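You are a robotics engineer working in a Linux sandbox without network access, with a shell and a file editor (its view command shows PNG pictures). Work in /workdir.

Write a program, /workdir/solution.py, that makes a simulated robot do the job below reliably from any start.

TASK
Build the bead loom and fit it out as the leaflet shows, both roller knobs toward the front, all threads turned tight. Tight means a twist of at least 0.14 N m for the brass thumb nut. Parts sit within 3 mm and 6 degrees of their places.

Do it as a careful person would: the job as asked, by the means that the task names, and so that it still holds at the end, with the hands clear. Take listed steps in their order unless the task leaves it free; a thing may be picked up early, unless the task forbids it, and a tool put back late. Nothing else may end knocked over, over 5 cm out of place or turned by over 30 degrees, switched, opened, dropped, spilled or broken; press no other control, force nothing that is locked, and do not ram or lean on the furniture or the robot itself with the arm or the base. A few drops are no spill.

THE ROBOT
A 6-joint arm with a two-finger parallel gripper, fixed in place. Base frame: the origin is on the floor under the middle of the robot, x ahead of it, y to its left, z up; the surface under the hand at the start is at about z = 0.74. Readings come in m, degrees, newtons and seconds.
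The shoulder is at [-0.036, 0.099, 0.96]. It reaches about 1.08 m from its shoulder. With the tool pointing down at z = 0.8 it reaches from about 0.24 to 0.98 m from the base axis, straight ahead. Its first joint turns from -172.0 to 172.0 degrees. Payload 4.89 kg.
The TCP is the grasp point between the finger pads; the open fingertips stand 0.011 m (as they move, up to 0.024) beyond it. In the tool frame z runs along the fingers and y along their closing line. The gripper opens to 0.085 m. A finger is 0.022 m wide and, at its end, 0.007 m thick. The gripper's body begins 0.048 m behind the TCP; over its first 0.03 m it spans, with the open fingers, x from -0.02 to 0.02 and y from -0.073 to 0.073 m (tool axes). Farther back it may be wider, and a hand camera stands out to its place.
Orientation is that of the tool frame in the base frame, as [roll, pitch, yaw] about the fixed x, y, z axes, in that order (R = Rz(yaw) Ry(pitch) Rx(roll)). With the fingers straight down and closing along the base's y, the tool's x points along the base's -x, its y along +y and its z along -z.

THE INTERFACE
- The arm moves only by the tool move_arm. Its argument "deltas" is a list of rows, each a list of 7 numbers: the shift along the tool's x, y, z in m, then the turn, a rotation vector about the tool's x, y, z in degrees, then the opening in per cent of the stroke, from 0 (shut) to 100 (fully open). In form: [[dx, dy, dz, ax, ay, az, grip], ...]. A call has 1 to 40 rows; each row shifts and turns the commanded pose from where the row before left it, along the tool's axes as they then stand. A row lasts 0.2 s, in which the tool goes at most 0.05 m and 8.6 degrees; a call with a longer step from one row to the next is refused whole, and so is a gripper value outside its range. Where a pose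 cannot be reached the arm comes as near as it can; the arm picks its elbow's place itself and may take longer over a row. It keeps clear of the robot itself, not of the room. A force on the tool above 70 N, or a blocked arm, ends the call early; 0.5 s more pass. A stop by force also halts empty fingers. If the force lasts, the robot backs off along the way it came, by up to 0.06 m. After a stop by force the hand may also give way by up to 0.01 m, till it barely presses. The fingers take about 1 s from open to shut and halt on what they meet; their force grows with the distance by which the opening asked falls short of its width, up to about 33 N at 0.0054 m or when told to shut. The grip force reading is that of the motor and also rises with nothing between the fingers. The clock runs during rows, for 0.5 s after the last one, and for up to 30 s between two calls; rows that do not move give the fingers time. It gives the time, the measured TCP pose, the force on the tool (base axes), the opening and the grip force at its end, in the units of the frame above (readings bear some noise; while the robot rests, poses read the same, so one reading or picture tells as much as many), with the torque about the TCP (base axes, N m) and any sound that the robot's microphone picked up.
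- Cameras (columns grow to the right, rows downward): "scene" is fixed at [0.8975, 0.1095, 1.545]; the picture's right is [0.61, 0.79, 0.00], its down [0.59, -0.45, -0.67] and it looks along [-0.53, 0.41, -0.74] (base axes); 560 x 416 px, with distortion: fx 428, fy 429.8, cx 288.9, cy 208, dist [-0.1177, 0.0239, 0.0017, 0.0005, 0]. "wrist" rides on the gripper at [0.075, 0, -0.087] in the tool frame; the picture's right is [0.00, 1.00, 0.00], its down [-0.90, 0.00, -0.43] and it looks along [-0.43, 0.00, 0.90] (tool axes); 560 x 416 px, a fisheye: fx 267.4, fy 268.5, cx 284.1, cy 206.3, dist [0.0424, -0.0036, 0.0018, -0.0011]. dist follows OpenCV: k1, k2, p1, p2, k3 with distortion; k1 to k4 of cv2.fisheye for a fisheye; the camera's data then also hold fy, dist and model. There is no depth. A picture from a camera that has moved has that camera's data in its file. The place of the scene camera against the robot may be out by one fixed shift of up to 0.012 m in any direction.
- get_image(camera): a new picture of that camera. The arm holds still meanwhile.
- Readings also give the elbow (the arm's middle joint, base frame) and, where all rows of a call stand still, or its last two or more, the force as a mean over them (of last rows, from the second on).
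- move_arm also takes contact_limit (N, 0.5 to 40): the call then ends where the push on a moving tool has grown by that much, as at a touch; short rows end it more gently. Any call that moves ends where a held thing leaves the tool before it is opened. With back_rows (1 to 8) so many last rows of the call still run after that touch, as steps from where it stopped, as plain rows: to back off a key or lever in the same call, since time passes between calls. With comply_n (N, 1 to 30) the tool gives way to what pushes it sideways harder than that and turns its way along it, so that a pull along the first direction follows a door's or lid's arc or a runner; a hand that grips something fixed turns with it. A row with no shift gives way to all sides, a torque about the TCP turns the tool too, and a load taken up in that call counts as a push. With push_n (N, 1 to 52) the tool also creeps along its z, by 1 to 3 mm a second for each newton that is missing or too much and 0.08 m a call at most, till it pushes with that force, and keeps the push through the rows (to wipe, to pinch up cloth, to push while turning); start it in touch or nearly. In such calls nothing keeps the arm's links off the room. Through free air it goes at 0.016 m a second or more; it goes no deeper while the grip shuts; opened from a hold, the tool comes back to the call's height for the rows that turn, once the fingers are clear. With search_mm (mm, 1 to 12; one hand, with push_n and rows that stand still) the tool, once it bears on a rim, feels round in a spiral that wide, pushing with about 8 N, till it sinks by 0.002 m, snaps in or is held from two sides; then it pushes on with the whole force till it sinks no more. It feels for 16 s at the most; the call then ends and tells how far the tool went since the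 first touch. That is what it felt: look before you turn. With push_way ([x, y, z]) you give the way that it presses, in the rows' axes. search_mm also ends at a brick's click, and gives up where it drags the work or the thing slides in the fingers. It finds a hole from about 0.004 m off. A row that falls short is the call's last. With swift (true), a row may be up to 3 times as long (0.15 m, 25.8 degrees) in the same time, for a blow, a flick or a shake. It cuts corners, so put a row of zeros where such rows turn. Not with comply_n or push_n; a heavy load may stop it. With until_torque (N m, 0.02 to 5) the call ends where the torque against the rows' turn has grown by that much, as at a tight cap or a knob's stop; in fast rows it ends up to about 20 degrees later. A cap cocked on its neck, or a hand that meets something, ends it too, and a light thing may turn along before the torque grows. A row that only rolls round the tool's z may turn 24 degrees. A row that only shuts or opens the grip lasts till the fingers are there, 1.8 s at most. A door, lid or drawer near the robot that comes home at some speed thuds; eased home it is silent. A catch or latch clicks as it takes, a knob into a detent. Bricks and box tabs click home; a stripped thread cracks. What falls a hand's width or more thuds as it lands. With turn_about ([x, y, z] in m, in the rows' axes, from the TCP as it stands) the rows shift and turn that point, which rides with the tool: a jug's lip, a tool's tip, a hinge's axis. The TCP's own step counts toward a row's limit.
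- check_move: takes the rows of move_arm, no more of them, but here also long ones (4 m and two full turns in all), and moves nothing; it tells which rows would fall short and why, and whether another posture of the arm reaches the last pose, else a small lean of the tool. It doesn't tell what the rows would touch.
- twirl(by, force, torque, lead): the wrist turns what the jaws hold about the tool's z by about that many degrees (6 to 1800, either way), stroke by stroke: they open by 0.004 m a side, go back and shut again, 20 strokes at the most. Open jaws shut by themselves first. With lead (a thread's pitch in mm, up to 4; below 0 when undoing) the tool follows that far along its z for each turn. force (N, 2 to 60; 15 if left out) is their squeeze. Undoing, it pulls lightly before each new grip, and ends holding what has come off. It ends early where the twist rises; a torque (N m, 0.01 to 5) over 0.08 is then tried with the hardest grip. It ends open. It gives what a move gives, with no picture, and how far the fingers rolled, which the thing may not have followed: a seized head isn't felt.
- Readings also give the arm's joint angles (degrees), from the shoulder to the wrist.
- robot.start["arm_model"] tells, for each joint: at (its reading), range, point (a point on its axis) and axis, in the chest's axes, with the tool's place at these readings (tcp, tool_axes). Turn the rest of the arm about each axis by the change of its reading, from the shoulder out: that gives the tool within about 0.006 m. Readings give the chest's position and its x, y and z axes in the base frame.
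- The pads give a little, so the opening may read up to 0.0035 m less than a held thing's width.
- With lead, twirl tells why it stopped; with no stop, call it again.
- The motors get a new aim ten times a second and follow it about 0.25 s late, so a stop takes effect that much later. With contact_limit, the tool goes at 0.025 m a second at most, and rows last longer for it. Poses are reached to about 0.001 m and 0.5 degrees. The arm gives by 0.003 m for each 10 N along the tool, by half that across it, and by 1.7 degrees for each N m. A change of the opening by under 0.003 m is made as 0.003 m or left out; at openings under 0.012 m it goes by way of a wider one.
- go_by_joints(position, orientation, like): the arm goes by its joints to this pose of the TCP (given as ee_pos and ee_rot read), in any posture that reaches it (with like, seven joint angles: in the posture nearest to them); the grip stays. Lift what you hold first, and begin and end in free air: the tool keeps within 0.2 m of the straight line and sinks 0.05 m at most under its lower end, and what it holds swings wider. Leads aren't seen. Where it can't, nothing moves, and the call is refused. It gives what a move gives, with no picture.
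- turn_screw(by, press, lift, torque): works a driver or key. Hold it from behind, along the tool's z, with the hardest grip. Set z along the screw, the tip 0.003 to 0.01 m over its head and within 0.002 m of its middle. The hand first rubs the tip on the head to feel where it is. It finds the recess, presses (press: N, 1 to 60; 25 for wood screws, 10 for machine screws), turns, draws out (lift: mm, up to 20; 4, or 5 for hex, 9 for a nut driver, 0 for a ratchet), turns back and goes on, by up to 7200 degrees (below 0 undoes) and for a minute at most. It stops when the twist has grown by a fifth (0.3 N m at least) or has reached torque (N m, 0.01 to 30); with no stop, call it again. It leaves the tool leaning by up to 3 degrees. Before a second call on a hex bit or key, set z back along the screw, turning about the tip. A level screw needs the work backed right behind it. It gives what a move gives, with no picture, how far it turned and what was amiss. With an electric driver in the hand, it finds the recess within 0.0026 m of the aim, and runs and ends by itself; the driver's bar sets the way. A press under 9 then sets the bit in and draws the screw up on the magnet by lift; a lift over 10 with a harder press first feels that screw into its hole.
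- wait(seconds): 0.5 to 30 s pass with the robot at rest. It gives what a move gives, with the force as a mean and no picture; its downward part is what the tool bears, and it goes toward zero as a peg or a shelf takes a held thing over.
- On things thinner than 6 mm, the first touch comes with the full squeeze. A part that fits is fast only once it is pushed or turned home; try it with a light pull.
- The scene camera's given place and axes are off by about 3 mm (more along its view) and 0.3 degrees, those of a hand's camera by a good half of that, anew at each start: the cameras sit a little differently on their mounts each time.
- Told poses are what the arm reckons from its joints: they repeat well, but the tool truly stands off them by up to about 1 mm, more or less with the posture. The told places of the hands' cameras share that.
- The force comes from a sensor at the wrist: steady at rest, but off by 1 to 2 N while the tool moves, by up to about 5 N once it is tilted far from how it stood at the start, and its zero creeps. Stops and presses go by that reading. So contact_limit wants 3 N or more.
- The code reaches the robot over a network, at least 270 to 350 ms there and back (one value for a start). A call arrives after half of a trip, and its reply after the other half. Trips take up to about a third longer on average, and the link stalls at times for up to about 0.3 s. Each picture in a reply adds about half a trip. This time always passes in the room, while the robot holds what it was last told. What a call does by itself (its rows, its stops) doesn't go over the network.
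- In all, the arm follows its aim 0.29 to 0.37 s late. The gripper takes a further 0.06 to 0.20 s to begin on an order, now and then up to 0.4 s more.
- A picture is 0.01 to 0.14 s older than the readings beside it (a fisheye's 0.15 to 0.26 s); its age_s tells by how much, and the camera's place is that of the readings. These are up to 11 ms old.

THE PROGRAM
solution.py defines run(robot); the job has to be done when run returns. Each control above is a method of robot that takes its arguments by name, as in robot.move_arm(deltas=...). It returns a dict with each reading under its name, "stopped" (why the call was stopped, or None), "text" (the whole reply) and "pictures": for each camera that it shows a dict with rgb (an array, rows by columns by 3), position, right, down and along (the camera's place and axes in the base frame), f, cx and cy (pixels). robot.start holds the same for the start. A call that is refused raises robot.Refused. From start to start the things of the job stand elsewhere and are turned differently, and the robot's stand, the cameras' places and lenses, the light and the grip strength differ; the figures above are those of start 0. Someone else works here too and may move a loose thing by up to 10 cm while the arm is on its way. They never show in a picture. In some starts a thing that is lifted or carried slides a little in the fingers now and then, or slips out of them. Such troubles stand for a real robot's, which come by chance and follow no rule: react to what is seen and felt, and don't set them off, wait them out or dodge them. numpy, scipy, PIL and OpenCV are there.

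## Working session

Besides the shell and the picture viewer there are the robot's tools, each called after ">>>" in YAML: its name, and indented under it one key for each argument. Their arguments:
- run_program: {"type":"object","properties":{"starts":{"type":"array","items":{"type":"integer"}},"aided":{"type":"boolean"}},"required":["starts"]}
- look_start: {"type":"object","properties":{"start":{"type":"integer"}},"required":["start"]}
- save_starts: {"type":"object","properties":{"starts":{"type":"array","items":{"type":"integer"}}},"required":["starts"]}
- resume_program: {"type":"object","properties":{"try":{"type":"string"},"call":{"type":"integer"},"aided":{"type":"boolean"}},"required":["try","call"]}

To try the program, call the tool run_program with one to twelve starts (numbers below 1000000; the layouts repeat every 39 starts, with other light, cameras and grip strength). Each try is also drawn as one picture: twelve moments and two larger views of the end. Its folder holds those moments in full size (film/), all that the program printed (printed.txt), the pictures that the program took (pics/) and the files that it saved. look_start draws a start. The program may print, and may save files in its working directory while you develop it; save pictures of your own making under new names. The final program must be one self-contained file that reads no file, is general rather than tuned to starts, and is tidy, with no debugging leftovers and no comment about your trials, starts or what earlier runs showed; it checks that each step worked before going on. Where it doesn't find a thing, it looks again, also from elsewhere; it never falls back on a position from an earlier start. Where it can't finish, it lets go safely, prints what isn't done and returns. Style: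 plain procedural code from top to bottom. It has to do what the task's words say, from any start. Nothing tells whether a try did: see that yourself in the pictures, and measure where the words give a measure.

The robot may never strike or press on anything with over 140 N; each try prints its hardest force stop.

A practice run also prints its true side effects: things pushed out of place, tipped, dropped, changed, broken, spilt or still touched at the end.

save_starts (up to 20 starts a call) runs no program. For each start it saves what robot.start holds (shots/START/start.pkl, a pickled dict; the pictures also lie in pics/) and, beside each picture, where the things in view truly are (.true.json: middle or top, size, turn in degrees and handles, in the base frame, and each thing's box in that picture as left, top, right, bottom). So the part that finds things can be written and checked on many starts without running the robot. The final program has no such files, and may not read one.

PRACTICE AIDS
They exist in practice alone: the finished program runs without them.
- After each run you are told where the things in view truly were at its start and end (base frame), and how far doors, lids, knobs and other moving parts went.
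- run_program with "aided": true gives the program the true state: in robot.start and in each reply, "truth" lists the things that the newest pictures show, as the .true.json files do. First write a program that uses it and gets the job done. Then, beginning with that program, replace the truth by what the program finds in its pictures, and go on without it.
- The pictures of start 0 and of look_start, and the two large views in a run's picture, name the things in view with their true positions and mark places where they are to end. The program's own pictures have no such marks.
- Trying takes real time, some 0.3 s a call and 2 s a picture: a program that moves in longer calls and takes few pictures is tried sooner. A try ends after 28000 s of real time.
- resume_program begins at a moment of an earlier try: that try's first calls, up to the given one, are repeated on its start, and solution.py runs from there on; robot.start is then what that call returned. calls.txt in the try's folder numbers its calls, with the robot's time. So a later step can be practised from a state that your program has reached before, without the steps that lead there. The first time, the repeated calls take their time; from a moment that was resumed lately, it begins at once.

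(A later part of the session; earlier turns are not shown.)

```bash
cd /workdir && (./stuball.sh runs/023*/state*.pkl > /dev/null 2>&1 &) ; cat src/ORDER; cat src/geo.py src/kit.py
```

```text
geo kit cam kin mot look grip plan track job
import itertools
import time

import cv2
import numpy as np
from scipy.spatial import cKDTree
from scipy.spatial.distance import cdist
from scipy.spatial.transform import Rotation

MM = 0.001
X, Y, Z = np.eye(3)


class Record:
    """A bag of named values."""

    def __init__(self, **values):
        vars(self).update(values)


class Setback(Exception):
    """A step did not work out; the text says why."""


# ---------------------------------------------------------------- poses (4 x 4 matrices)

def unit(v):
    v = np.asarray(v, float)
    return v / (np.linalg.norm(v, axis=-1, keepdims=True) + 1e-12)


def pose(place=(0, 0, 0), axes=np.eye(3)):
    T = np.eye(4)
    T[:3, :3], T[:3, 3] = axes, place
    return T


def shift(x=0.0, y=0.0, z=0.0):
    return pose((x, y, z))


def raised(T, height):
    return shift(z=height) @ T


def turn(axis, degrees):
    return pose(axes=Rotation.from_rotvec(unit(axis) * np.radians(degrees)).as_matrix())


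def turn_at(place, axis, degrees):
    return pose(place) @ turn(axis, degrees) @ pose(-place)


def inverse(T):
    return np.linalg.inv(T)


def carry(T, points):
    return points @ T[:3, :3].T + T[:3, 3]


def nudged(T, step):
    """T shifted by step[:3] and turned about its own origin by step[3:], in outer axes."""
    return pose(T[:3, 3] + step[:3], Rotation.from_rotvec(step[3:]).as_matrix() @ T[:3, :3])


def difference(A, B):
    """The step with which nudged() takes A to B."""
    return np.r_[B[:3, 3] - A[:3, 3], Rotation.from_matrix(B[:3, :3] @ A[:3, :3].T).as_rotvec()]


def distance(A, B):
    return np.linalg.norm(A[:3, 3] - B[:3, 3])


def angle(a, b):
    return np.degrees(np.arccos(np.clip(unit(a) @ unit(b), -1, 1)))


def swing(a, b):
    """The shortest turn that takes direction a to direction b."""
    axis = np.cross(a, b)
    return turn(axis if np.linalg.norm(axis) > 1e-9 else np.cross(a, [0.6, 0.5, 0.6]), angle(a, b))


def bearing(v):
    return np.degrees(np.arctan2(v[1], v[0]))


# ---------------------------------------------------------------- solid models

def block(colour, size, at=(0, 0, 0)):
    return Record(round=False, colour=colour, half=np.array(size) * MM / 2, at=np.array(at) * MM)


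def drum(colour, width, length, at=(0, 0, 0)):
    return Record(round=True, colour=colour, half=np.array([width, width, length]) * MM / 2,
                  at=np.array(at) * MM)


def depth_outside(piece, points):
    """Signed distance of points from a block or drum."""
    d = points - piece.at
    if piece.round:
        q = np.stack([np.hypot(d[..., 0], d[..., 1]), np.abs(d[..., 2])], -1) - piece.half[1:]
    else:
        q = np.abs(d) - piece.half
    return np.linalg.norm(np.maximum(q, 0), axis=-1) + np.minimum(q.max(-1), 0)


def clearance(shape, points):
    """Signed distance of points, given in the shape's axes, from its material."""
    d = np.min([depth_outside(p, points) for p in shape.solids], 0)
    for cut in shape.cuts:
        d = np.maximum(d, -depth_outside(cut, points))
    return d


def spread(half, spacing):
    n = max(1, round(2 * half / spacing))
    return (np.arange(n) + 0.5) * 2 / n - 1


def circle(radius, spacing):
    a = np.pi * spread(max(np.pi * radius, 6 * spacing), spacing)
    return np.stack([np.cos(a), np.sin(a), 0 * a], -1)


def piece_edges(piece, spacing):
    """Rows of (point in units of the half sizes, one face's normal, the other's)."""
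    if piece.round:
        return [(r + s * Z, r, s * Z) for s in (-1, 1) for r in circle(piece.half[0], spacing)]
    rows = []
    for k, s, t in itertools.product(range(3), (-1, 1), (-1, 1)):
        along, a, b = np.roll(np.eye(3), -k, 0)
        rows += [(u * along + s * a + t * b, s * a, t * b) for u in spread(piece.half[k], spacing)]
    return rows


def piece_faces(piece, spacing):
    """Rows of (point in units of the half sizes, normal)."""
    rows = []
    for k, s in itertools.product((2,) if piece.round else range(3), (-1, 1)):
        normal, a, b = np.roll(np.eye(3), -k, 0)
        rows += [(s * normal + u * a + v * b, s * normal)
                 for u in spread(piece.half @ a, spacing) for v in spread(piece.half @ b, spacing)
                 if not piece.round or np.hypot(u, v) < 0.9]
    if piece.round:
        rows += [(r + u * Z, r) for u in spread(piece.half[2], spacing)
                 for r in circle(piece.half[0], spacing)]
    return rows


def model(solids, cuts=(), spacing=2.5, rests=((Z, 0),), twins=(), shaded=-999):
    """A shape of solids less cuts, with sample points on its edges and faces.

    rests: each way it may lie, as (its axis that points up, the turn after which it looks alike).
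    twins: the axes, through its first solid, about which half a turn changes only details of its look.
    shaded: the height below which its edges are lost in its shadow.
    """
    shape = Record(solids=solids, cuts=list(cuts), spacing=spacing * MM, rests=rests, templates={},
                   twins=[np.eye(4)] + [turn_at(solids[0].at, axis, 180) for axis in twins])
    edges, faces, colours = [], [], []
    for piece in shape.solids + shape.cuts:
        at, a, b = np.array(piece_edges(piece, shape.spacing)).transpose(1, 0, 2)
        points = piece.at + piece.half * at
        filled = sum(clearance(shape, points + 0.1 * MM * (s * a + t * b)) < 0
                     for s in (-1, 1) for t in (-1, 1))
        keep = (filled == 1) | (filled == 2) & (piece.half[2] < 0.1 * MM)
        edges.append(np.hstack([points, np.cross(a, b)])[keep & (points[:, 2] > shaded * MM)])
    for piece in solids:
        at, normals = np.array(piece_faces(piece, 1.6 * shape.spacing)).transpose(1, 0, 2)
        points = piece.at + piece.half * at
        keep = (clearance(shape, points + 0.03 * MM * normals) > 0) \
            & (clearance(shape, points - 0.03 * MM * normals) < 0)
        faces.append(np.hstack([points, normals])[keep])
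        colours += [piece.colour] * keep.sum()
    shape.edges, shape.tangents = np.hsplit(np.vstack(edges), 2)
    shape.faces, shape.normals = np.hsplit(np.vstack(faces), 2)
    shape.colours = np.array(colours)
    shape.points = np.vstack([shape.edges, shape.faces])
    shape.core = shape.faces - 2.5 * MM * shape.normals
    shape.core = shape.core[clearance(shape, shape.core) < -2 * MM]
    shape.radius = np.linalg.norm(shape.points, axis=1).max()
    return shape


def passage(piece, starts, ways):
    """Where rays enter and leave a block or drum, as lengths along them."""
    d = starts - piece.at
    ways = np.where(np.abs(ways) < 1e-9, 1e-9, ways)
    a, b = (-piece.half - d) / ways, (piece.half - d) / ways
    enter, leave = np.minimum(a, b).max(-1), np.maximum(a, b).min(-1)
    if piece.round:
        flat = ways[:, 0] ** 2 + ways[:, 1] ** 2
        middle = -(d[:, 0] * ways[:, 0] + d[:, 1] * ways[:, 1]) / flat
        room = middle ** 2 - (d[:, 0] ** 2 + d[:, 1] ** 2 - piece.half[0] ** 2) / flat
        half = np.sqrt(np.maximum(room, 0))
        enter, leave = np.maximum(enter, middle - half), np.minimum(leave, middle + half)
    return np.maximum(enter, 0), leave


def screened(shape, points, eye):
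    """Which points the shape hides from the eye (all in the shape's axes)."""
    ways = unit(eye - points)
    hollows = [passage(cut, points, ways) for cut in shape.cuts]
    hidden = np.zeros(len(points), bool)
    for piece in shape.solids:
        enter, leave = passage(piece, points, ways)
        length = leave - enter
        for a, b in hollows:
            length = length - np.maximum(np.minimum(leave, b) - np.maximum(enter, a), 0)
        hidden |= length > 0.15 * MM
    return hidden


def outline(shape, eye):
    """Points and directions of the edges and round flanks that the eye sees."""
    points, tangents = [shape.edges], [shape.tangents]
    for piece in shape.solids:
        way = (eye - piece.at) * [1, 1, 0]
        if not piece.round or piece.half[2] < MM or np.linalg.norm(way) < 1.5 * piece.half[0]:
            continue
        c = piece.half[0] / np.linalg.norm(way)
        along = spread(piece.half[2], shape.spacing)[:, None] * Z
        for side in (-1, 1):
            out = c * unit(way) + side * np.sqrt(1 - c * c) * unit([-way[1], way[0], 0])
            points.append(piece.at + piece.half * (along + out))
            tangents.append(0 * along + Z)
    points, tangents = np.vstack(points), np.vstack(tangents)
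    seen = ~screened(shape, points, eye)
    return points[seen], tangents[seen]


def facing(shape, eye):
    """Points and colours of the faces that the eye sees."""
    seen = (np.sum(unit(eye - shape.faces) * shape.normals, 1) > 0.3) & (shape.colours != ANY)
    seen[seen] = ~screened(shape, shape.faces[seen], eye)
    return shape.faces[seen], shape.colours[seen]


# ---------------------------------------------------------------- the kit (models in mm)

TABLE = 0.74
PINE, WALNUT, FELT, BRASS, RED, BLUE, TEAL, PINK, PLAIN, TOOTHED, BLACK, ANY = range(12)
# Per colour: hue and its spread (degrees), least and greatest saturation (log-RGB), greatest brightness.
PALETTE = np.array([[-55, 10, 0.2, 0.58, 999], [-32, 11, 0.12, 0.6, 999], [113, 35, 0.04, 0.18, 999],
                    [-76, 10, 0.48, 4, 999], [-2, 12, 0.55, 4, 999], [120, 15, 0.3, 4, 999],
                    [180, 20, 0.3, 4, 999], [25, 13, 0.28, 4, 999], [0, 1e4, -1, 0.1, 999],
                    [0, 1e4, -1, 0.2, 999], [0, 1e4, -1, 0.2, 80]], np.float32)
TOOTH_PITCH, COMB_SLOT = 0.00286, 0.006
BOARDS = ("bed", "tray", "comb block")
PARTS = {"roller": 2, "bridge": 2, "cheek": 4, "tin": 1, "red spool": 1, "blue spool": 1,
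         "needle case": 1, "nut": 4, "comb": 2}
TWO_ENDED = ("red spool", "blue spool")
HOLDERS = {"roller": "chocks", "needle case": "ring"}
STROKE = 0.085
CORNERS = list(itertools.product((-1, 1), (1, -1)))
HALF_UP = unit([1, 0, 1])

SHAPES = {
    "bed": model([block(PINE, (291.5, 135.5, 19.5), (0, 0, -10.25))]
                 + [drum(ANY, 5.4, 87, (92 * x, 42 * y, 38)) for x, y in CORNERS]
                 + [drum(PINE, 5.6, 24, (x, 44, 11.5)) for x in (-46, 0)],
                 [block(ANY, (59, 20.5, 5.5), (108 * x, 42 * y, -3.25)) for x, y in CORNERS]
                 + [drum(ANY, 46.9, 5.5, (0, -25, -3.25)), drum(ANY, 15.6, 12.5, (46, 44, -6.75))],
                 4, [(Z, 180)], [Z], -19),
    "tray": model([block(PINE, (220, 260, 8)), block(FELT, (212, 252, 0.1), (0, 0, 4.05))],
                  [], 7, [(Z, 180)], [], -3.9),
    "comb block": model([block(PINE, (80, 70, 8))],
                        [block(ANY, (7.5, 50, 6), (22.5 * x, 0, 1)) for x in (-1, 1)], 3, [(Z, 180)]),
    "ring": model([drum(PINE, 24.5, 14, (0, 0, -23))], [drum(ANY, 16.5, 14, (0, 0, -23))]),
    "chocks": model([block(PINE, (12, 4.5, 6), (-6, 14.5 * y, 29 * z)) for y, z in CORNERS]),
    "cheek": model([block(PINE, (56.7, 17.7, 62.8))],
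                   [drum(ANY, 6.7, 62.8, (-16, 0, 0)), block(ANY, (8.7, 17.7, 15.6), (13, 0, 23.6))],
                   2.5, [(Z, 180), (Y, 180), (X, 180), (unit([0, 5, 2]), 360)], [X, Y, Z]),
    "bridge": model([block(WALNUT, (52.7, 101.7, 11.6))],
                    [block(ANY, (33, 67.3, 11.6), (9.85, 0, 0)), block(ANY, (6.8, 49.4, 9), (-16.5, 0, 1.3))]
                    + [drum(ANY, 6.8, 11.6, (-16.5, 42 * y, 0)) for y in (-1, 1)], 2.5, [(Z, 360)], [X]),
    "roller": model([drum(WALNUT, 24, 64), drum(ANY, 6.6, 103.6, (0, 0, -0.2)), drum(TEAL, 22.7, 14, (0, 0, -59))],
                    [], 2.5, [(X, 360)]),
    "comb": model([block(ANY, (5.9, 48, 18.5), (0, 0, -1.75)), block(TOOTHED, (5.9, 48, 3.5), (0, 0, 9.25))],
                  [], 2, [(Z, 180), (X, 360)]),
    "tin": model([drum(PINK, 43.6, 17.9, (0, 0, -4.05)), drum(PLAIN, 45.3, 7.8, (0, 0, 8.8)),
                  drum(ANY, 35.5, 0.1, (0, 0, 12.75))], [], 2.5, [(Z, 0), (unit([1, 0, 3]), 360)]),
    "needle case": model([drum(BRASS, 13.8, 44.2, (0, 0, -7.9)), drum(BLACK, 14.1, 15, (0, 0, 21.7))],
                         [], 2, [(Z, 0), (X, 360)]),
    "nut": model([drum(BRASS, 21.2, 10, (0, 0, 1.7)), drum(BRASS, 14, 3.6, (0, 0, -5.1))],
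                 [drum(ANY, 6.1, 13.6, (0, 0, -0.1))], 2, [(Z, 0), (-Z, 0), (X, 360)], [X]),
}
for spool, thread in (("red spool", RED), ("blue spool", BLUE)):
    SHAPES[spool] = model([drum(thread, 24.7, 31)] + [drum(PINE, 26, 2.2, (0, 0, z)) for z in (-16.6, 16.6)],
                          [drum(ANY, 6.8, 35.4)], 2, [(Z, 0), (X, 180), (HALF_UP, 360)])


def fingertip(gap):
    """How far the fingertips stand beyond the TCP at this opening."""
    return np.sqrt(0.0575 ** 2 - (gap / 2 - 0.0055) ** 2) - 0.0339


def hand_blocks(gap):
    """The fingers, their links and the palm in tool axes, as (low corner, high corner)."""
    y, z = gap / 2 / MM, fingertip(gap) / MM
    wide = max(y + 32, 64)
    side = [((-11, y, z - 38), (11, y + 7.5, z)),
            ((-8, y + 7, z - 38), (8, y + 13, z - 9)),
            ((-14, y + 1, z - 58), (14, y + 17, z - 37)),
            ((-14, y + 17, z - 58), (14, y + 32, z - 44)),
            ((-20, min(y, 14), -90), (20, wide, z - 56))]
    other = [((a[0], -b[1], a[2]), (b[0], -a[1], b[2])) for a, b in side]
    return np.array(side + other + [((-32, -38, -90), (32, 38, -64))]) * MM


WRIST_BLOCKS = np.array([((-44, -44, -230), (44, 44, -90)), ((30, -30, -140), (104, 30, -70))]) * MM
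```

```bash
cd /workdir && cat src/cam.py
```

```text
# ---------------------------------------------------------------- pictures

MOUNT = pose((0.075, 0, -0.088), Rotation.from_euler("xyz", (-25.5, 0, 90), degrees=True).as_matrix())
CANVAS, CANVAS_FOCUS = 640, 250
SURE = 0.3
WIDE, NARROW = (11, 9, 8, 7, 6, 5, 4, 3, 2, 2, 1.5), (4, 3, 3, 2, 2, 1.5)
LOOSE = np.array([0.02, 0.02, 0.01, 0.3, 0.3, 0.5])
LEVEL = np.array([0.02, 0.02, 0.0005, 0.002, 0.002, 0.5])

world = Record(things=[], mount_error=np.eye(4), tall=np.zeros((0, 3)), deadline=np.inf,
               failed_grips=[], failed_spots=np.zeros((0, 2)))


def project(view, points):
    """Pixel places, in the fisheye picture, of points given in the base frame."""
    q = (points - view.pose[:3, 3]) @ view.pose[:3, :3]
    r = np.hypot(q[..., 0], q[..., 1]) + 1e-12
    t = np.arctan2(r, q[..., 2])
    s, k = np.minimum(t * t, 3), view.dist
    scale = t * (1 + s * (k[0] + s * (k[1] + s * (k[2] + s * k[3])))) / r
    return q[..., :2] * scale[..., None] * view.focus + view.centre


def sample(image, pixels):
    """Bilinear values of an image at an array of pixel places; zero outside it."""
    count = pixels.size // 2
    grid = np.zeros((count // 256 + 1, 256, 2), np.float32)
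    grid.reshape(-1, 2)[:count] = pixels.reshape(-1, 2)
    values = cv2.remap(image, grid, None, cv2.INTER_LINEAR).reshape(-1, *image.shape[2:])
    return values[:count].reshape(pixels.shape[:-1] + image.shape[2:])


def in_sight(view, points):
    return sample(view.free, project(view, points)) > 254


def as_view(picture, gap):
    """A white-balanced picture with its camera, and a mask of what the hand leaves free."""
    axes = np.transpose([picture["right"], picture["down"], picture["along"]])
    told = pose(picture["position"], Rotation.from_matrix(axes).as_matrix())
    view = Record(told=told, pose=told @ world.mount_error, tool=told @ inverse(MOUNT), maps=None,
                  dist=picture["dist"], focus=np.array([picture["f"], picture["fy"]]),
                  centre=np.array([picture["cx"], picture["cy"]]))
    image = cv2.GaussianBlur(picture["rgb"].astype(np.float32), (0, 0), 0.7) + 4
    view.grey = np.log(picture["rgb"].mean(2).astype(np.float32) + 10)
    view.free = np.zeros(image.shape[:2], np.uint8)
    cv2.circle(view.free, view.centre.astype(int), int(1.08 * view.focus[0]), 255, -1)
    view.free[:3] = view.free[-3:] = view.free[:, :3] = view.free[:, -3:] = 0
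    grid = np.array(list(itertools.product((0, 0.5, 1), repeat=3)))
    for low, high in hand_blocks(gap):
        hull = cv2.convexHull(project(view, carry(view.tool, low + grid * (high - low))).astype(np.int32))
        cv2.fillConvexPoly(view.free, hull, 0)
    view.free = cv2.erode(view.free, np.ones((7, 7)))
    some = np.log(image[::4, ::4][view.free[::4, ::4] > 0])
    grey = some[np.ptp(some, axis=1) <= max(0.2, np.percentile(np.ptp(some, axis=1), 15))]
    white = np.median(grey[grey[:, 1] >= np.median(grey[:, 1])], 0)
    view.image = image * np.exp(np.log(180) - white).astype(np.float32)
    return view


def likeness(rgb, colour):
    """How well pixels match a colour of the palette (or one colour each), from 0 to 1."""
    logs = np.log(rgb + 1e-3)
    a, b = logs[..., 0] - logs[..., 1], logs[..., 2] - logs[..., 1]
    hue, width, low, high, bright = PALETTE[colour].T
    off = (np.degrees(np.arctan2(b, a)) - hue + 180) % 360 - 180
    level = np.hypot(a, b)
    inside = np.minimum((level - low) / (0.5 * np.abs(low)), (high - level) / (0.4 * high))
    inside = np.minimum(inside, (bright - rgb[..., 1]) / 40)
    return np.exp(-0.5 * (off / width) ** 2) * np.clip(inside + 0.5, 0, 1)


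# ---------------------------------------------------------------- fitting a model to pictures

def unscreened(view, points, T, others):
    """Which points, of a thing at pose T, neither the hand nor the other things hide."""
    seen, eye = in_sight(view, points), view.pose[:3, 3]
    way, size = unit(eye - T[:3, 3]), np.linalg.norm(points - T[:3, 3], axis=1).max(initial=0)
    for other in others:
        shape, d = SHAPES[other.name], other.pose[:3, 3] - T[:3, 3]
        if other.name != "tray" and np.linalg.norm(d - max(d @ way, 0) * way) < size + shape.radius:
            back = inverse(other.pose)
            seen[seen] = ~screened(shape, carry(back, points[seen] + MM * way), carry(back, eye))
    return seen


def visible_edges(name, T, view, others):
    """The visible edge points and directions of a thing, in its own axes."""
    points, tangents = outline(SHAPES[name], carry(inverse(T), view.pose[:3, 3]))
    seen = unscreened(view, carry(T, points), T, others)
    return points[seen], tangents[seen]


def edge_offsets(view, points, tangents, reach):
    """Seek the picture's edges across the model's: offsets (px), contrasts, and px per metre."""
    pixels = project(view, points[:, None] + 1e-5 * np.vstack([0 * X, X, Y, Z]))
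    slopes = (pixels[:, 1:] - pixels[:, :1]) / 1e-5
    along = np.einsum("nk,nkj->nj", tangents, slopes)
    long_enough = np.linalg.norm(along, axis=1) > 0.3 * np.linalg.norm(slopes, axis=2).max(1)
    along = unit(along)
    across = along[:, ::-1] * [-1, 1]
    steps = np.arange(-reach - 1.5, reach + 1.6, 0.5)
    line = pixels[:, :1] + steps[:, None] * across[:, None]
    profile = sum(sample(view.image, line + k * along[:, None]) for k in (-1.5, 0, 1.5)) / 3
    change = profile[:, 4:] - profile[:, :-4]
    tint = change - change.mean(-1, keepdims=True)
    contrast = np.sqrt(np.mean(change ** 2 + 4 * tint ** 2, -1)) / (profile.mean((1, 2))[:, None] + 15)
    before, here, after, steps = contrast[:, :-2], contrast[:, 1:-1], contrast[:, 2:], steps[3:-3]
    merit = ((here >= before) & (here > after)) * np.minimum(here, 0.3) * np.exp(-1.4 * (steps / reach) ** 2)
    best = np.arange(len(points)), merit.argmax(1)
    bend = np.minimum(before[best] - 2 * here[best] + after[best], -1e-6)
    offsets = steps[best[1]] + np.clip(0.25 * (before[best] - after[best]) / bend, -0.25, 0.25)
    return offsets, here[best] * (merit[best] > 0) * long_enough, np.einsum("nkj,nj->nk", slopes, across)


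def firmness(name, contrast):
    """How surely a contrast marks an edge of this thing; bare metal stands out little."""
    faint = 0.02 if name == "comb" else 0.035
    return np.clip(contrast / faint - 1, 0, 2) / 2


def edge_equations(name, T, view, edges, reach):
    """Weighted linear equations that tie a small move of the thing to the edges seen."""
    points = carry(T, edges[0])
    offsets, contrast, slopes = edge_offsets(view, points, edges[1] @ T[:3, :3].T, reach)
    weights = np.sqrt(firmness(name, contrast) / (1 + (offsets / (0.35 * reach)) ** 2))
    return points, slopes * weights[:, None], offsets * weights


def fit(name, guess, views, others=(), give=LOOSE, reaches=WIDE, frame=None):
    """The pose near the guess that suits the pictures; `give` is the guess's doubt along and about a frame's axes."""
    frame = pose(guess[:3, 3]) if frame is None else frame
    into = np.kron(np.eye(2), frame[:3, :3].T)
    into[:3, 3:] = frame[:3, :3].T @ np.cross(frame[:3, 3] - guess[:3, 3], np.eye(3))
    prior = into.T @ np.diag(give ** -2.0) @ into
    T = guess
    for count, reach in enumerate(reaches):
        if count % 3 == 0:
            edges = [visible_edges(name, T, view, others) for view in views]
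        H, g = prior.copy(), prior @ difference(T, guess)
        for view, seen in zip(views, edges):
            if len(seen[0]):
                points, slopes, offsets = edge_equations(name, T, view, seen, reach)
                A = np.hstack([slopes, np.cross(points - T[:3, 3], slopes)])
                H, g = H + A.T @ A, g + A.T @ offsets
        T = nudged(T, np.linalg.solve(H, g))
    return T


def remount(error, views):
    world.mount_error = error
    for view in views:
        view.pose, view.maps = view.told @ error, None


def calibrate(things, views):
    """Fit the camera's place on the hand, together with the poses of level things that the views show."""
    prior = np.r_[[0.003] * 3, [0.004] * 3, np.tile(LEVEL * [1, 1, 0.1, 1, 1, 1], len(things))] ** -2.0
    for reach in (7, 6, 5, 4, 3, 3, 2, 2, 1.5, 1.5):
        H, g = np.diag(prior), np.zeros(len(prior))
        g[:6] = prior[:6] * difference(world.mount_error, np.eye(4))
        for (k, thing), view in itertools.product(enumerate(things, 1), views):
            edges = visible_edges(thing.name, thing.pose, view, ())
            if len(edges[0]):
                points, slopes, offsets = edge_equations(thing.name, thing.pose, view, edges, reach)
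                A, eye, axes = np.zeros((len(points), len(prior))), view.pose[:3, 3], view.told[:3, :3]
                A[:, :6] = -np.hstack([slopes @ axes, np.cross(points - eye, slopes) @ axes])
                A[:, 6 * k:6 * k + 6] = np.hstack([slopes, np.cross(points - thing.pose[:3, 3], slopes)])
                H, g = H + A.T @ A, g + A.T @ offsets
        steps = np.linalg.solve(H, g).reshape(-1, 6)
        remount(nudged(world.mount_error, steps[0]), views)
        for thing, step in zip(things, steps[1:]):
            thing.pose = nudged(thing.pose, step)


def support(name, T, views, others=()):
    """How well edges and colours bear out a thing at this pose, from 0 to 1."""
    edges, colours = [], []
    for view in views:
        points, tangents = visible_edges(name, T, view, others)
        if len(points):
            offsets, contrast, _ = edge_offsets(view, carry(T, points), tangents @ T[:3, :3].T, 2)
            edges += list(firmness(name, contrast) * np.exp(-0.5 * (offsets / 0.8) ** 2))
        points, wanted = facing(SHAPES[name], carry(inverse(T), view.pose[:3, 3]))
        seen = unscreened(view, carry(T, points), T, others)
        colours += list(likeness(sample(view.image, project(view, carry(T, points[seen]))), wanted[seen]))
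    return sum(edges) / (len(edges) + 12) * np.sqrt(sum(colours) / (len(colours) + 3))


def teeth(T, views):
    """How clearly a comb's teeth show along the edge that this pose takes for its top, from 0 to 1."""
    y, best = np.linspace(-0.022, 0.022, 89), 0
    waves = np.exp(2j * np.pi * y / TOOTH_PITCH * np.array([[1], [0.7], [0.8], [1.2]])) * np.hanning(len(y))
    for view in views:
        eye = carry(inverse(T), view.pose[:3, 3])
        for x, z in [(0.003 * np.sign(eye[0]), 0.0097)] + [(0, 0.011)] * int(eye[2] > 0.02):
            line = carry(T, np.c_[0 * y + x, y, 0 * y + z])
            if in_sight(view, line).all():
                grey = sample(view.grey, project(view, line))
                power = np.abs(waves @ (grey - grey.mean()) / len(y)) ** 2
                best = max(best, power[0] / (power[0] + 4 * power[1:].mean() + 0.002 ** 2))
    return best


def best_twin(name, T, views, others=()):
    """Of the poses with the same outline, the one whose details the pictures show."""
    if name == "comb":
        return max((T, T @ turn(Y, 180)), key=lambda P: teeth(P, views) + 0.01 * P[2, 2])
    twins = [T @ twin for twin in SHAPES[name].twins]
    if len(twins) == 1:
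        return T
    return max(twins, key=lambda P: support(name, P, views, others) + 0.005 * P[2, 2])


def best_views(views, place, count):
    """Near views of a place, from as different sides as there are."""
    spots = place + 0.02 * np.array([0 * X, X, -X, Y, -Y])
    left, chosen = [v for v in views if in_sight(v, spots).sum() >= 4], []

    def merit(view):
        way = view.pose[:3, 3] - place
        apart = min([angle(way, v.pose[:3, 3] - place) for v in chosen] + [35])
        return (apart + 5) / (way @ way)

    while left and len(chosen) < count:
        chosen.append(left.pop(int(np.argmax([merit(view) for view in left]))))
    return chosen


# ---------------------------------------------------------------- searching pictures for a model

def stripes(grey, period):
    """How strongly each pixel belongs to stripes of this period, from 0 to 1."""
    y, x = np.mgrid[-12:13, -12:13] / period
    strength = 0
    for a in np.arange(8) * np.pi / 8:
        along, across = x * np.cos(a) + y * np.sin(a), y * np.cos(a) - x * np.sin(a)
        window = np.exp(-0.5 * ((along / 1.5) ** 2 + (across / 0.6) ** 2))
        waves = [window / window.sum() * np.exp(2j * np.pi * rate * along) for rate in (1, 0.65)]
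        fine, coarse = (np.hypot(cv2.filter2D(grey, -1, w.real), cv2.filter2D(grey, -1, w.imag)) for w in waves)
        strength = np.maximum(strength, fine - coarse)
    return strength ** 2 / (strength ** 2 + max(0.005, 6 * np.percentile(strength, 90)) ** 2)


def overhead_pixels(view):
    """For each pixel of a camera in the same place that looks straight down, the view's pixel."""
    u = (np.arange(CANVAS) - CANVAS / 2) / CANVAS_FOCUS
    return project(view, view.pose[:3, 3] + np.stack(np.broadcast_arrays(u, u[:, None], -1), -1))


def overhead_maps(view):
    """The view as seen straight down: a map per colour, then maps of edges in 8 directions."""
    if view.maps is None:
        pixels = overhead_pixels(view)
        image, free = sample(view.image, pixels), sample(view.free, pixels) > 254
        small = cv2.GaussianBlur(view.image, (0, 0), 0.6)
        maps = [sample(likeness(small, colour), pixels) for colour in range(ANY)]
        rim = CANVAS // 5
        grey = cv2.remap(view.grey, pixels[rim:-rim, rim:-rim].astype(np.float32), None, cv2.INTER_CUBIC)
        maps[TOOTHED] *= np.pad(stripes(grey, TOOTH_PITCH * CANVAS_FOCUS / (view.pose[2, 3] - TABLE - 0.02)), rim)
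        image = cv2.GaussianBlur(image, (0, 0), 0.8)
        level = cv2.blur(image.mean(2), (7, 7)) + 15
        image = image + 1.2 * (image - image.mean(2, keepdims=True))
        gx, gy = (cv2.Sobel(image, cv2.CV_32F, k, 1 - k) / 4 for k in (1, 0))
        xx, xy, yy = (cv2.blur((a * b).mean(2), (3, 3)) / level ** 2 for a, b in ((gx, gx), (gx, gy), (gy, gy)))
        for a in np.arange(8) * np.pi / 8:
            across = xx * np.sin(a) ** 2 - xy * np.sin(2 * a) + yy * np.cos(a) ** 2
            edge = np.maximum(across - 3 * (xx + yy - across), 0)
            edge = cv2.dilate(edge / (edge + 0.06 ** 2), np.ones((3, 3)))
            maps.append(cv2.GaussianBlur(edge, (0, 0), 1.2))
        view.maps = np.array([np.where(free, 255 * m, 70).astype(np.uint8) for m in maps])
        view.maps[TOOTHED] *= free
    return view.maps


def template(shape, eye, count):
    """Edge points, their directions, face points and their colours, as seen from a direction."""
    key = tuple(np.round(6 * unit(eye)))
    if key not in shape.templates:
        eye = unit(key) * (0.2 + shape.radius)
        (points, tangents), (faces, colours) = outline(shape, eye), facing(shape, eye)
        if not len(faces):
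            faces, colours = shape.faces[:1], shape.colours[:1]
        a, b = (np.linspace(0, len(p) - 1, n).astype(int) for p, n in ((points, count), (faces, count // 2)))
        shape.templates[key] = points[a], tangents[a], faces[b], colours[b]
    return shape.templates[key]


def stances(name, up, period, levels):
    """Poses over the origin in which a thing rests, with this axis up, on surfaces at these heights."""
    shape, T = SHAPES[name], swing(up, Z)
    foot = carry(T, shape.points)[:, 2].min()
    turns = max(1, round(np.radians(period) * min(shape.radius, 0.1) / 0.008))
    return np.array([shift(z=level - foot) @ turn(Z, period * k / turns) @ T
                     for level in (levels if np.abs(up).max() > 0.99 else levels[:1]) for k in range(turns)])


def rate_stances(name, view, poses, places):
    """Edge and colour marks of each pose shifted to each place, in one view."""
    shape, eye = SHAPES[name], view.pose[:3, 3]
    count = 120 if shape.radius > 0.1 else 48
    rows = [template(shape, carry(inverse(T), eye - [*places.mean(0), 0]), count) for T in poses]
    points, tangents, faces, colours = (np.array(column) for column in zip(*rows))
    turned = poses[:, :3, :3].transpose(0, 2, 1)
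    points = np.hstack([points, faces]) @ turned + poses[:, None, :3, 3] - eye
    tangents, middle = tangents @ turned, points[:, :count] + [*places.mean(0), 0]
    flat = tangents[..., :2] - middle[..., :2] * tangents[..., 2:] / middle[..., 2:]
    ways = np.round(np.arctan2(flat[..., 1], flat[..., 0]) * 8 / np.pi).astype(int) % 8
    scale = (-CANVAS_FOCUS / points[..., 2:]).astype(np.float32)
    index = np.hstack([ANY + ways, colours])[..., None].astype(np.int32)
    for k in (1, 0):
        pixel = (points[..., k, None].astype(np.float32) + places[:, k].astype(np.float32)) * scale
        index = index * CANVAS + np.clip(pixel + (CANVAS / 2 + 0.5), 0, CANVAS - 1).astype(np.int32)
    values = overhead_maps(view).ravel()[index]
    return np.array([values[:, :count].mean(1), values[:, count:].mean(1)]) / 255


def guesses(name, rest, views, places, count, others):
    """The most promising rough poses of a thing resting in one way at these places, no two alike."""
    size, found, kept = SHAPES[name].radius, [], []
    tiles = np.floor(places / max(0.07, size)) @ [1, 1000]
    for tile in np.unique(tiles):
        here = places[tiles == tile]
        middle = np.array([*here.mean(0), TABLE + 0.02])
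        chosen = best_views(views, middle, 4)
        if chosen:
            poses = stances(name, *rest, levels_near(name, middle))
            edges, colours = np.mean([rate_stances(name, view, poses, here) for view in chosen], 0)
            marks = edges * np.sqrt(colours)
            found += [(marks[i, j], shift(*here[j]) @ poses[i])
                      for i in np.argsort(-marks.max(1))[:10] for j in np.argsort(-marks[i])[:6]]
    for _, T in sorted(found, key=lambda f: -f[0])[:60 * count]:
        near = [P for P in kept if distance(P, T) < 0.8 * size]
        if len(kept) < count and len(near) < 3 and not any(alike(name, P, T, 0.3 * size) for P in near):
            kept += [T] if name == "tray" or overlap(name, T, others) < 0.45 else []
    return kept


def alike(name, A, B, tolerance):
    """Whether a thing fills about the same space at two poses."""
    shape = SHAPES[name]
    if distance(A, B) > tolerance + 0.3 * shape.radius:
        return False
    return np.percentile(clearance(shape, carry(inverse(A) @ B, shape.edges[::3])), 90) < 0.4 * tolerance


def levels_near(name, place):
    """Heights of the surfaces near a place that a thing may lie on."""
    levels = [TABLE]
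    for thing in world.things:
        if thing.name in BOARDS and name not in ("tray", "bed"):
            board = SHAPES[thing.name].solids[0]
            away = depth_outside(board, carry(inverse(thing.pose), place))
            top = thing.pose[2, 3] + board.at[2] + board.half[2]
            if away < 0.06 and min(abs(top - level) for level in levels) > 0.003:
                levels.append(top)
            if away < 0.008 and (name, thing.name) == ("comb", "comb block"):
                levels = [level for level in levels if abs(top - COMB_SLOT - level) > 0.003] + [top - COMB_SLOT]
    return levels


def coloured_places(name, views, places):
    """Those of the places that show the thing's main colour."""
    shape = SHAPES[name]
    colour = {"tray": FELT, "comb": TOOTHED}.get(name, shape.solids[0].colour)
    total, count = np.zeros(len(places)), np.zeros(len(places))
    for view in views:
        spots = np.c_[places, np.full(len(places), TABLE + 0.018)]
        way = spots - view.pose[:3, 3]
        pixels = way[:, :2] * -CANVAS_FOCUS / way[:, 2:] + CANVAS / 2
        maps = overhead_maps(view)
        width = int((0.05 if name in ("bridge", "tin") else 0.02) * CANVAS_FOCUS / -way[0, 2])
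        patch = cv2.blur(maps[colour], (width, width))
        weight = in_sight(view, spots) * (np.abs(pixels - CANVAS / 2).max(1) < CANVAS / 2 - 20)
        total, count = total + weight * sample(patch, pixels) / 255, count + weight
    least = {PINE: 0.45, FELT: 0.2, TOOTHED: 0.005, PINK: 0.02}.get(colour, 0.1)
    return places[total > least * np.maximum(count, 0.5)]


def overlap(name, T, others):
    """The share of a thing's core that would lie inside other things or the table; all, if it shares a comb's teeth."""
    shape = SHAPES[name]
    points = carry(T, shape.core)
    inside = points[:, 2] < TABLE - 0.001
    for other in others:
        if distance(T, other.pose) < shape.radius + SHAPES[other.name].radius:
            inside |= clearance(SHAPES[other.name], carry(inverse(other.pose), points)) < 0
            inside |= name == other.name == "comb" and distance(T @ shift(z=0.01), other.pose @ shift(z=0.01)) < 0.012
    return inside.mean()


def tidied(name, T):
    """The same look with the thing's z up if it has two like ends, and a round thing's x up."""
    if name in TWO_ENDED and T[2, 2] < 0:
        T = T @ turn(X, 180)
    return T @ turn(Z, bearing(T[2, :2])) if SHAPES[name].solids[0].round else T


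def overhang(T, points, others):
    """How far the middle of a thing at this pose is beside the points on which it would bear."""
    gaps = np.min([points[:, 2] - TABLE] + [clearance(SHAPES[t.name], carry(inverse(t.pose), points)) for t in others], 0)
    bearing_points = points[gaps < max(gaps.min(), 0) + 0.002, :2].astype(np.float32)
    return -cv2.pointPolygonTest(cv2.convexHull(bearing_points), tuple(T[:2, 3]), True)


def plausibility(name, T, others):
    """From 0 to 1: the less, the more a thing at this pose would float, sink into something, or (a comb) tip over."""
    points = carry(T, SHAPES[name].points)
    afloat = points[:, 2].min() - max(levels_near(name, T[:3, 3])) - 0.004
    sunk = np.percentile(ground(points, ["tray"], -2 * MM) - points[:, 2], 97) - 0.0012
    tipping = overhang(T, points, others) - 0.001 if name == "comb" else 0
    return np.clip([1 - 4 * overlap(name, T, others), 1 - 20 * afloat, 1 - 250 * sunk, 1 - 120 * tipping],
                   [0, 0.5, 0.5, 0.6], 1).prod()


def settle(name, guess, views, others):
    """Fit a near pose freely and as lying level; give the likelier, with its score."""
    shape = SHAPES[name]
    T = fit(name, guess, views, others, reaches=(3, 2, 1.5))
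    score = support(name, T, views, others) * plausibility(name, T, others)
    k = np.abs(T[2, :3]).argmax()
    up = T[:3, k] * np.sign(T[2, k])
    if shape.solids[0].round and k < 2:
        up = unit(Z - T[2, 2] * T[:3, 2])
    if angle(up, Z) < 12:
        level = pose(T[:3, 3], swing(up, Z)[:3, :3] @ T[:3, :3])
        level = fit(name, level, views, others, LEVEL * [1, 1, 6, 1, 1, 1], (3, 2, 1.5))
        drop = min(carry(level, shape.points)[:, 2].min() - np.array(levels_near(name, T[:3, 3])), key=abs)
        resting = -0.006 < drop < 0.0025
        if resting:
            level = fit(name, raised(level, -drop), views, others, LEVEL * [1, 1, 0.2, 1, 1, 1], (3, 2, 1.5))
        level_score = support(name, level, views, others) * plausibility(name, level, others)
        unpropped = resting and np.radians(angle(up, Z)) * shape.radius < 0.003
        if level_score > (0.7 if unpropped else 0.96) * score:
            return level, (score + level_score) / 2
    return T, score


def examine(name, guess, views, others, reaches=WIDE):
    """Fit a rough pose to the best of the views; give it as a thing with its score."""
    views = best_views(views, guess[:3, 3], 5)
    if name in ("bed", "tray"):
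        T = fit(name, guess, views, others, LEVEL * [1, 1, 0.2, 0.2, 0.2, 1], reaches)
        T = best_twin(name, T, views, others)
        return Record(name=name, pose=T, score=support(name, T, views, others))
    T = fit(name, guess, views, others, LOOSE, reaches)
    starts = [T @ twin for twin in SHAPES[name].twins] if name == "nut" else [best_twin(name, T, views, others)]
    T, score = max((settle(name, P, views, others) for P in starts), key=lambda pair: pair[1] + 0.005 * pair[0][2, 2])
    score *= teeth(T, views) if name == "comb" else 1
    return Record(name=name, pose=tidied(name, T), score=score, studied=False, doubted=False)


def polish(thing, views, others):
    """The best fit of a thing when it is begun anew from poses near its own."""
    jitter = np.random.default_rng(0).normal(size=(6, 6)) * [0.0015, 0.0015, 0.002, 0.1, 0.1, 0.05]
    for step, reaches in zip(jitter, [WIDE, NARROW, NARROW] * 2):
        again = examine(thing.name, nudged(thing.pose, step), views, others, reaches)
        thing = again if again.score > thing.score else thing
    return thing


def distinct(things):
    """The things, the surest first, without those that share their space with a surer one."""
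    kept = []
    for thing in sorted(things, key=lambda t: -t.score):
        if thing.score > 0.05 and overlap(thing.name, thing.pose, kept) < 0.03:
            kept.append(thing)
    return kept


def search(name, views, places, count, others, effort=1):
    """Up to `count` things of this name at these places, the surest first."""
    places = coloured_places(name, views, places)
    for other in others:
        solid = SHAPES[other.name].solids[0]
        if other.name in ("bed", "comb block") and solid.colour == SHAPES[name].solids[0].colour:
            spots = carry(inverse(other.pose), np.c_[places, np.full(len(places), other.pose[2, 3])])
            places = places[np.any(np.abs(spots[:, :2]) > solid.half[:2] - 0.012, 1)]
    tried = [examine(name, T, views, others) for rest in SHAPES[name].rests
             for T in guesses(name, rest, views, places, effort * (2 + 3 * count), others)]
    tried = distinct(tried)[:count + 2]
    return distinct([t if name in BOARDS else polish(t, views, others) for t in tried])[:count]


def lattice(middle, radius, step):
    u = np.arange(-radius, radius + step / 2, step)
    places = np.stack(np.meshgrid(u, u), -1).reshape(-1, 2)
    return middle[:2] + places[np.hypot(*places.T) <= radius]
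```

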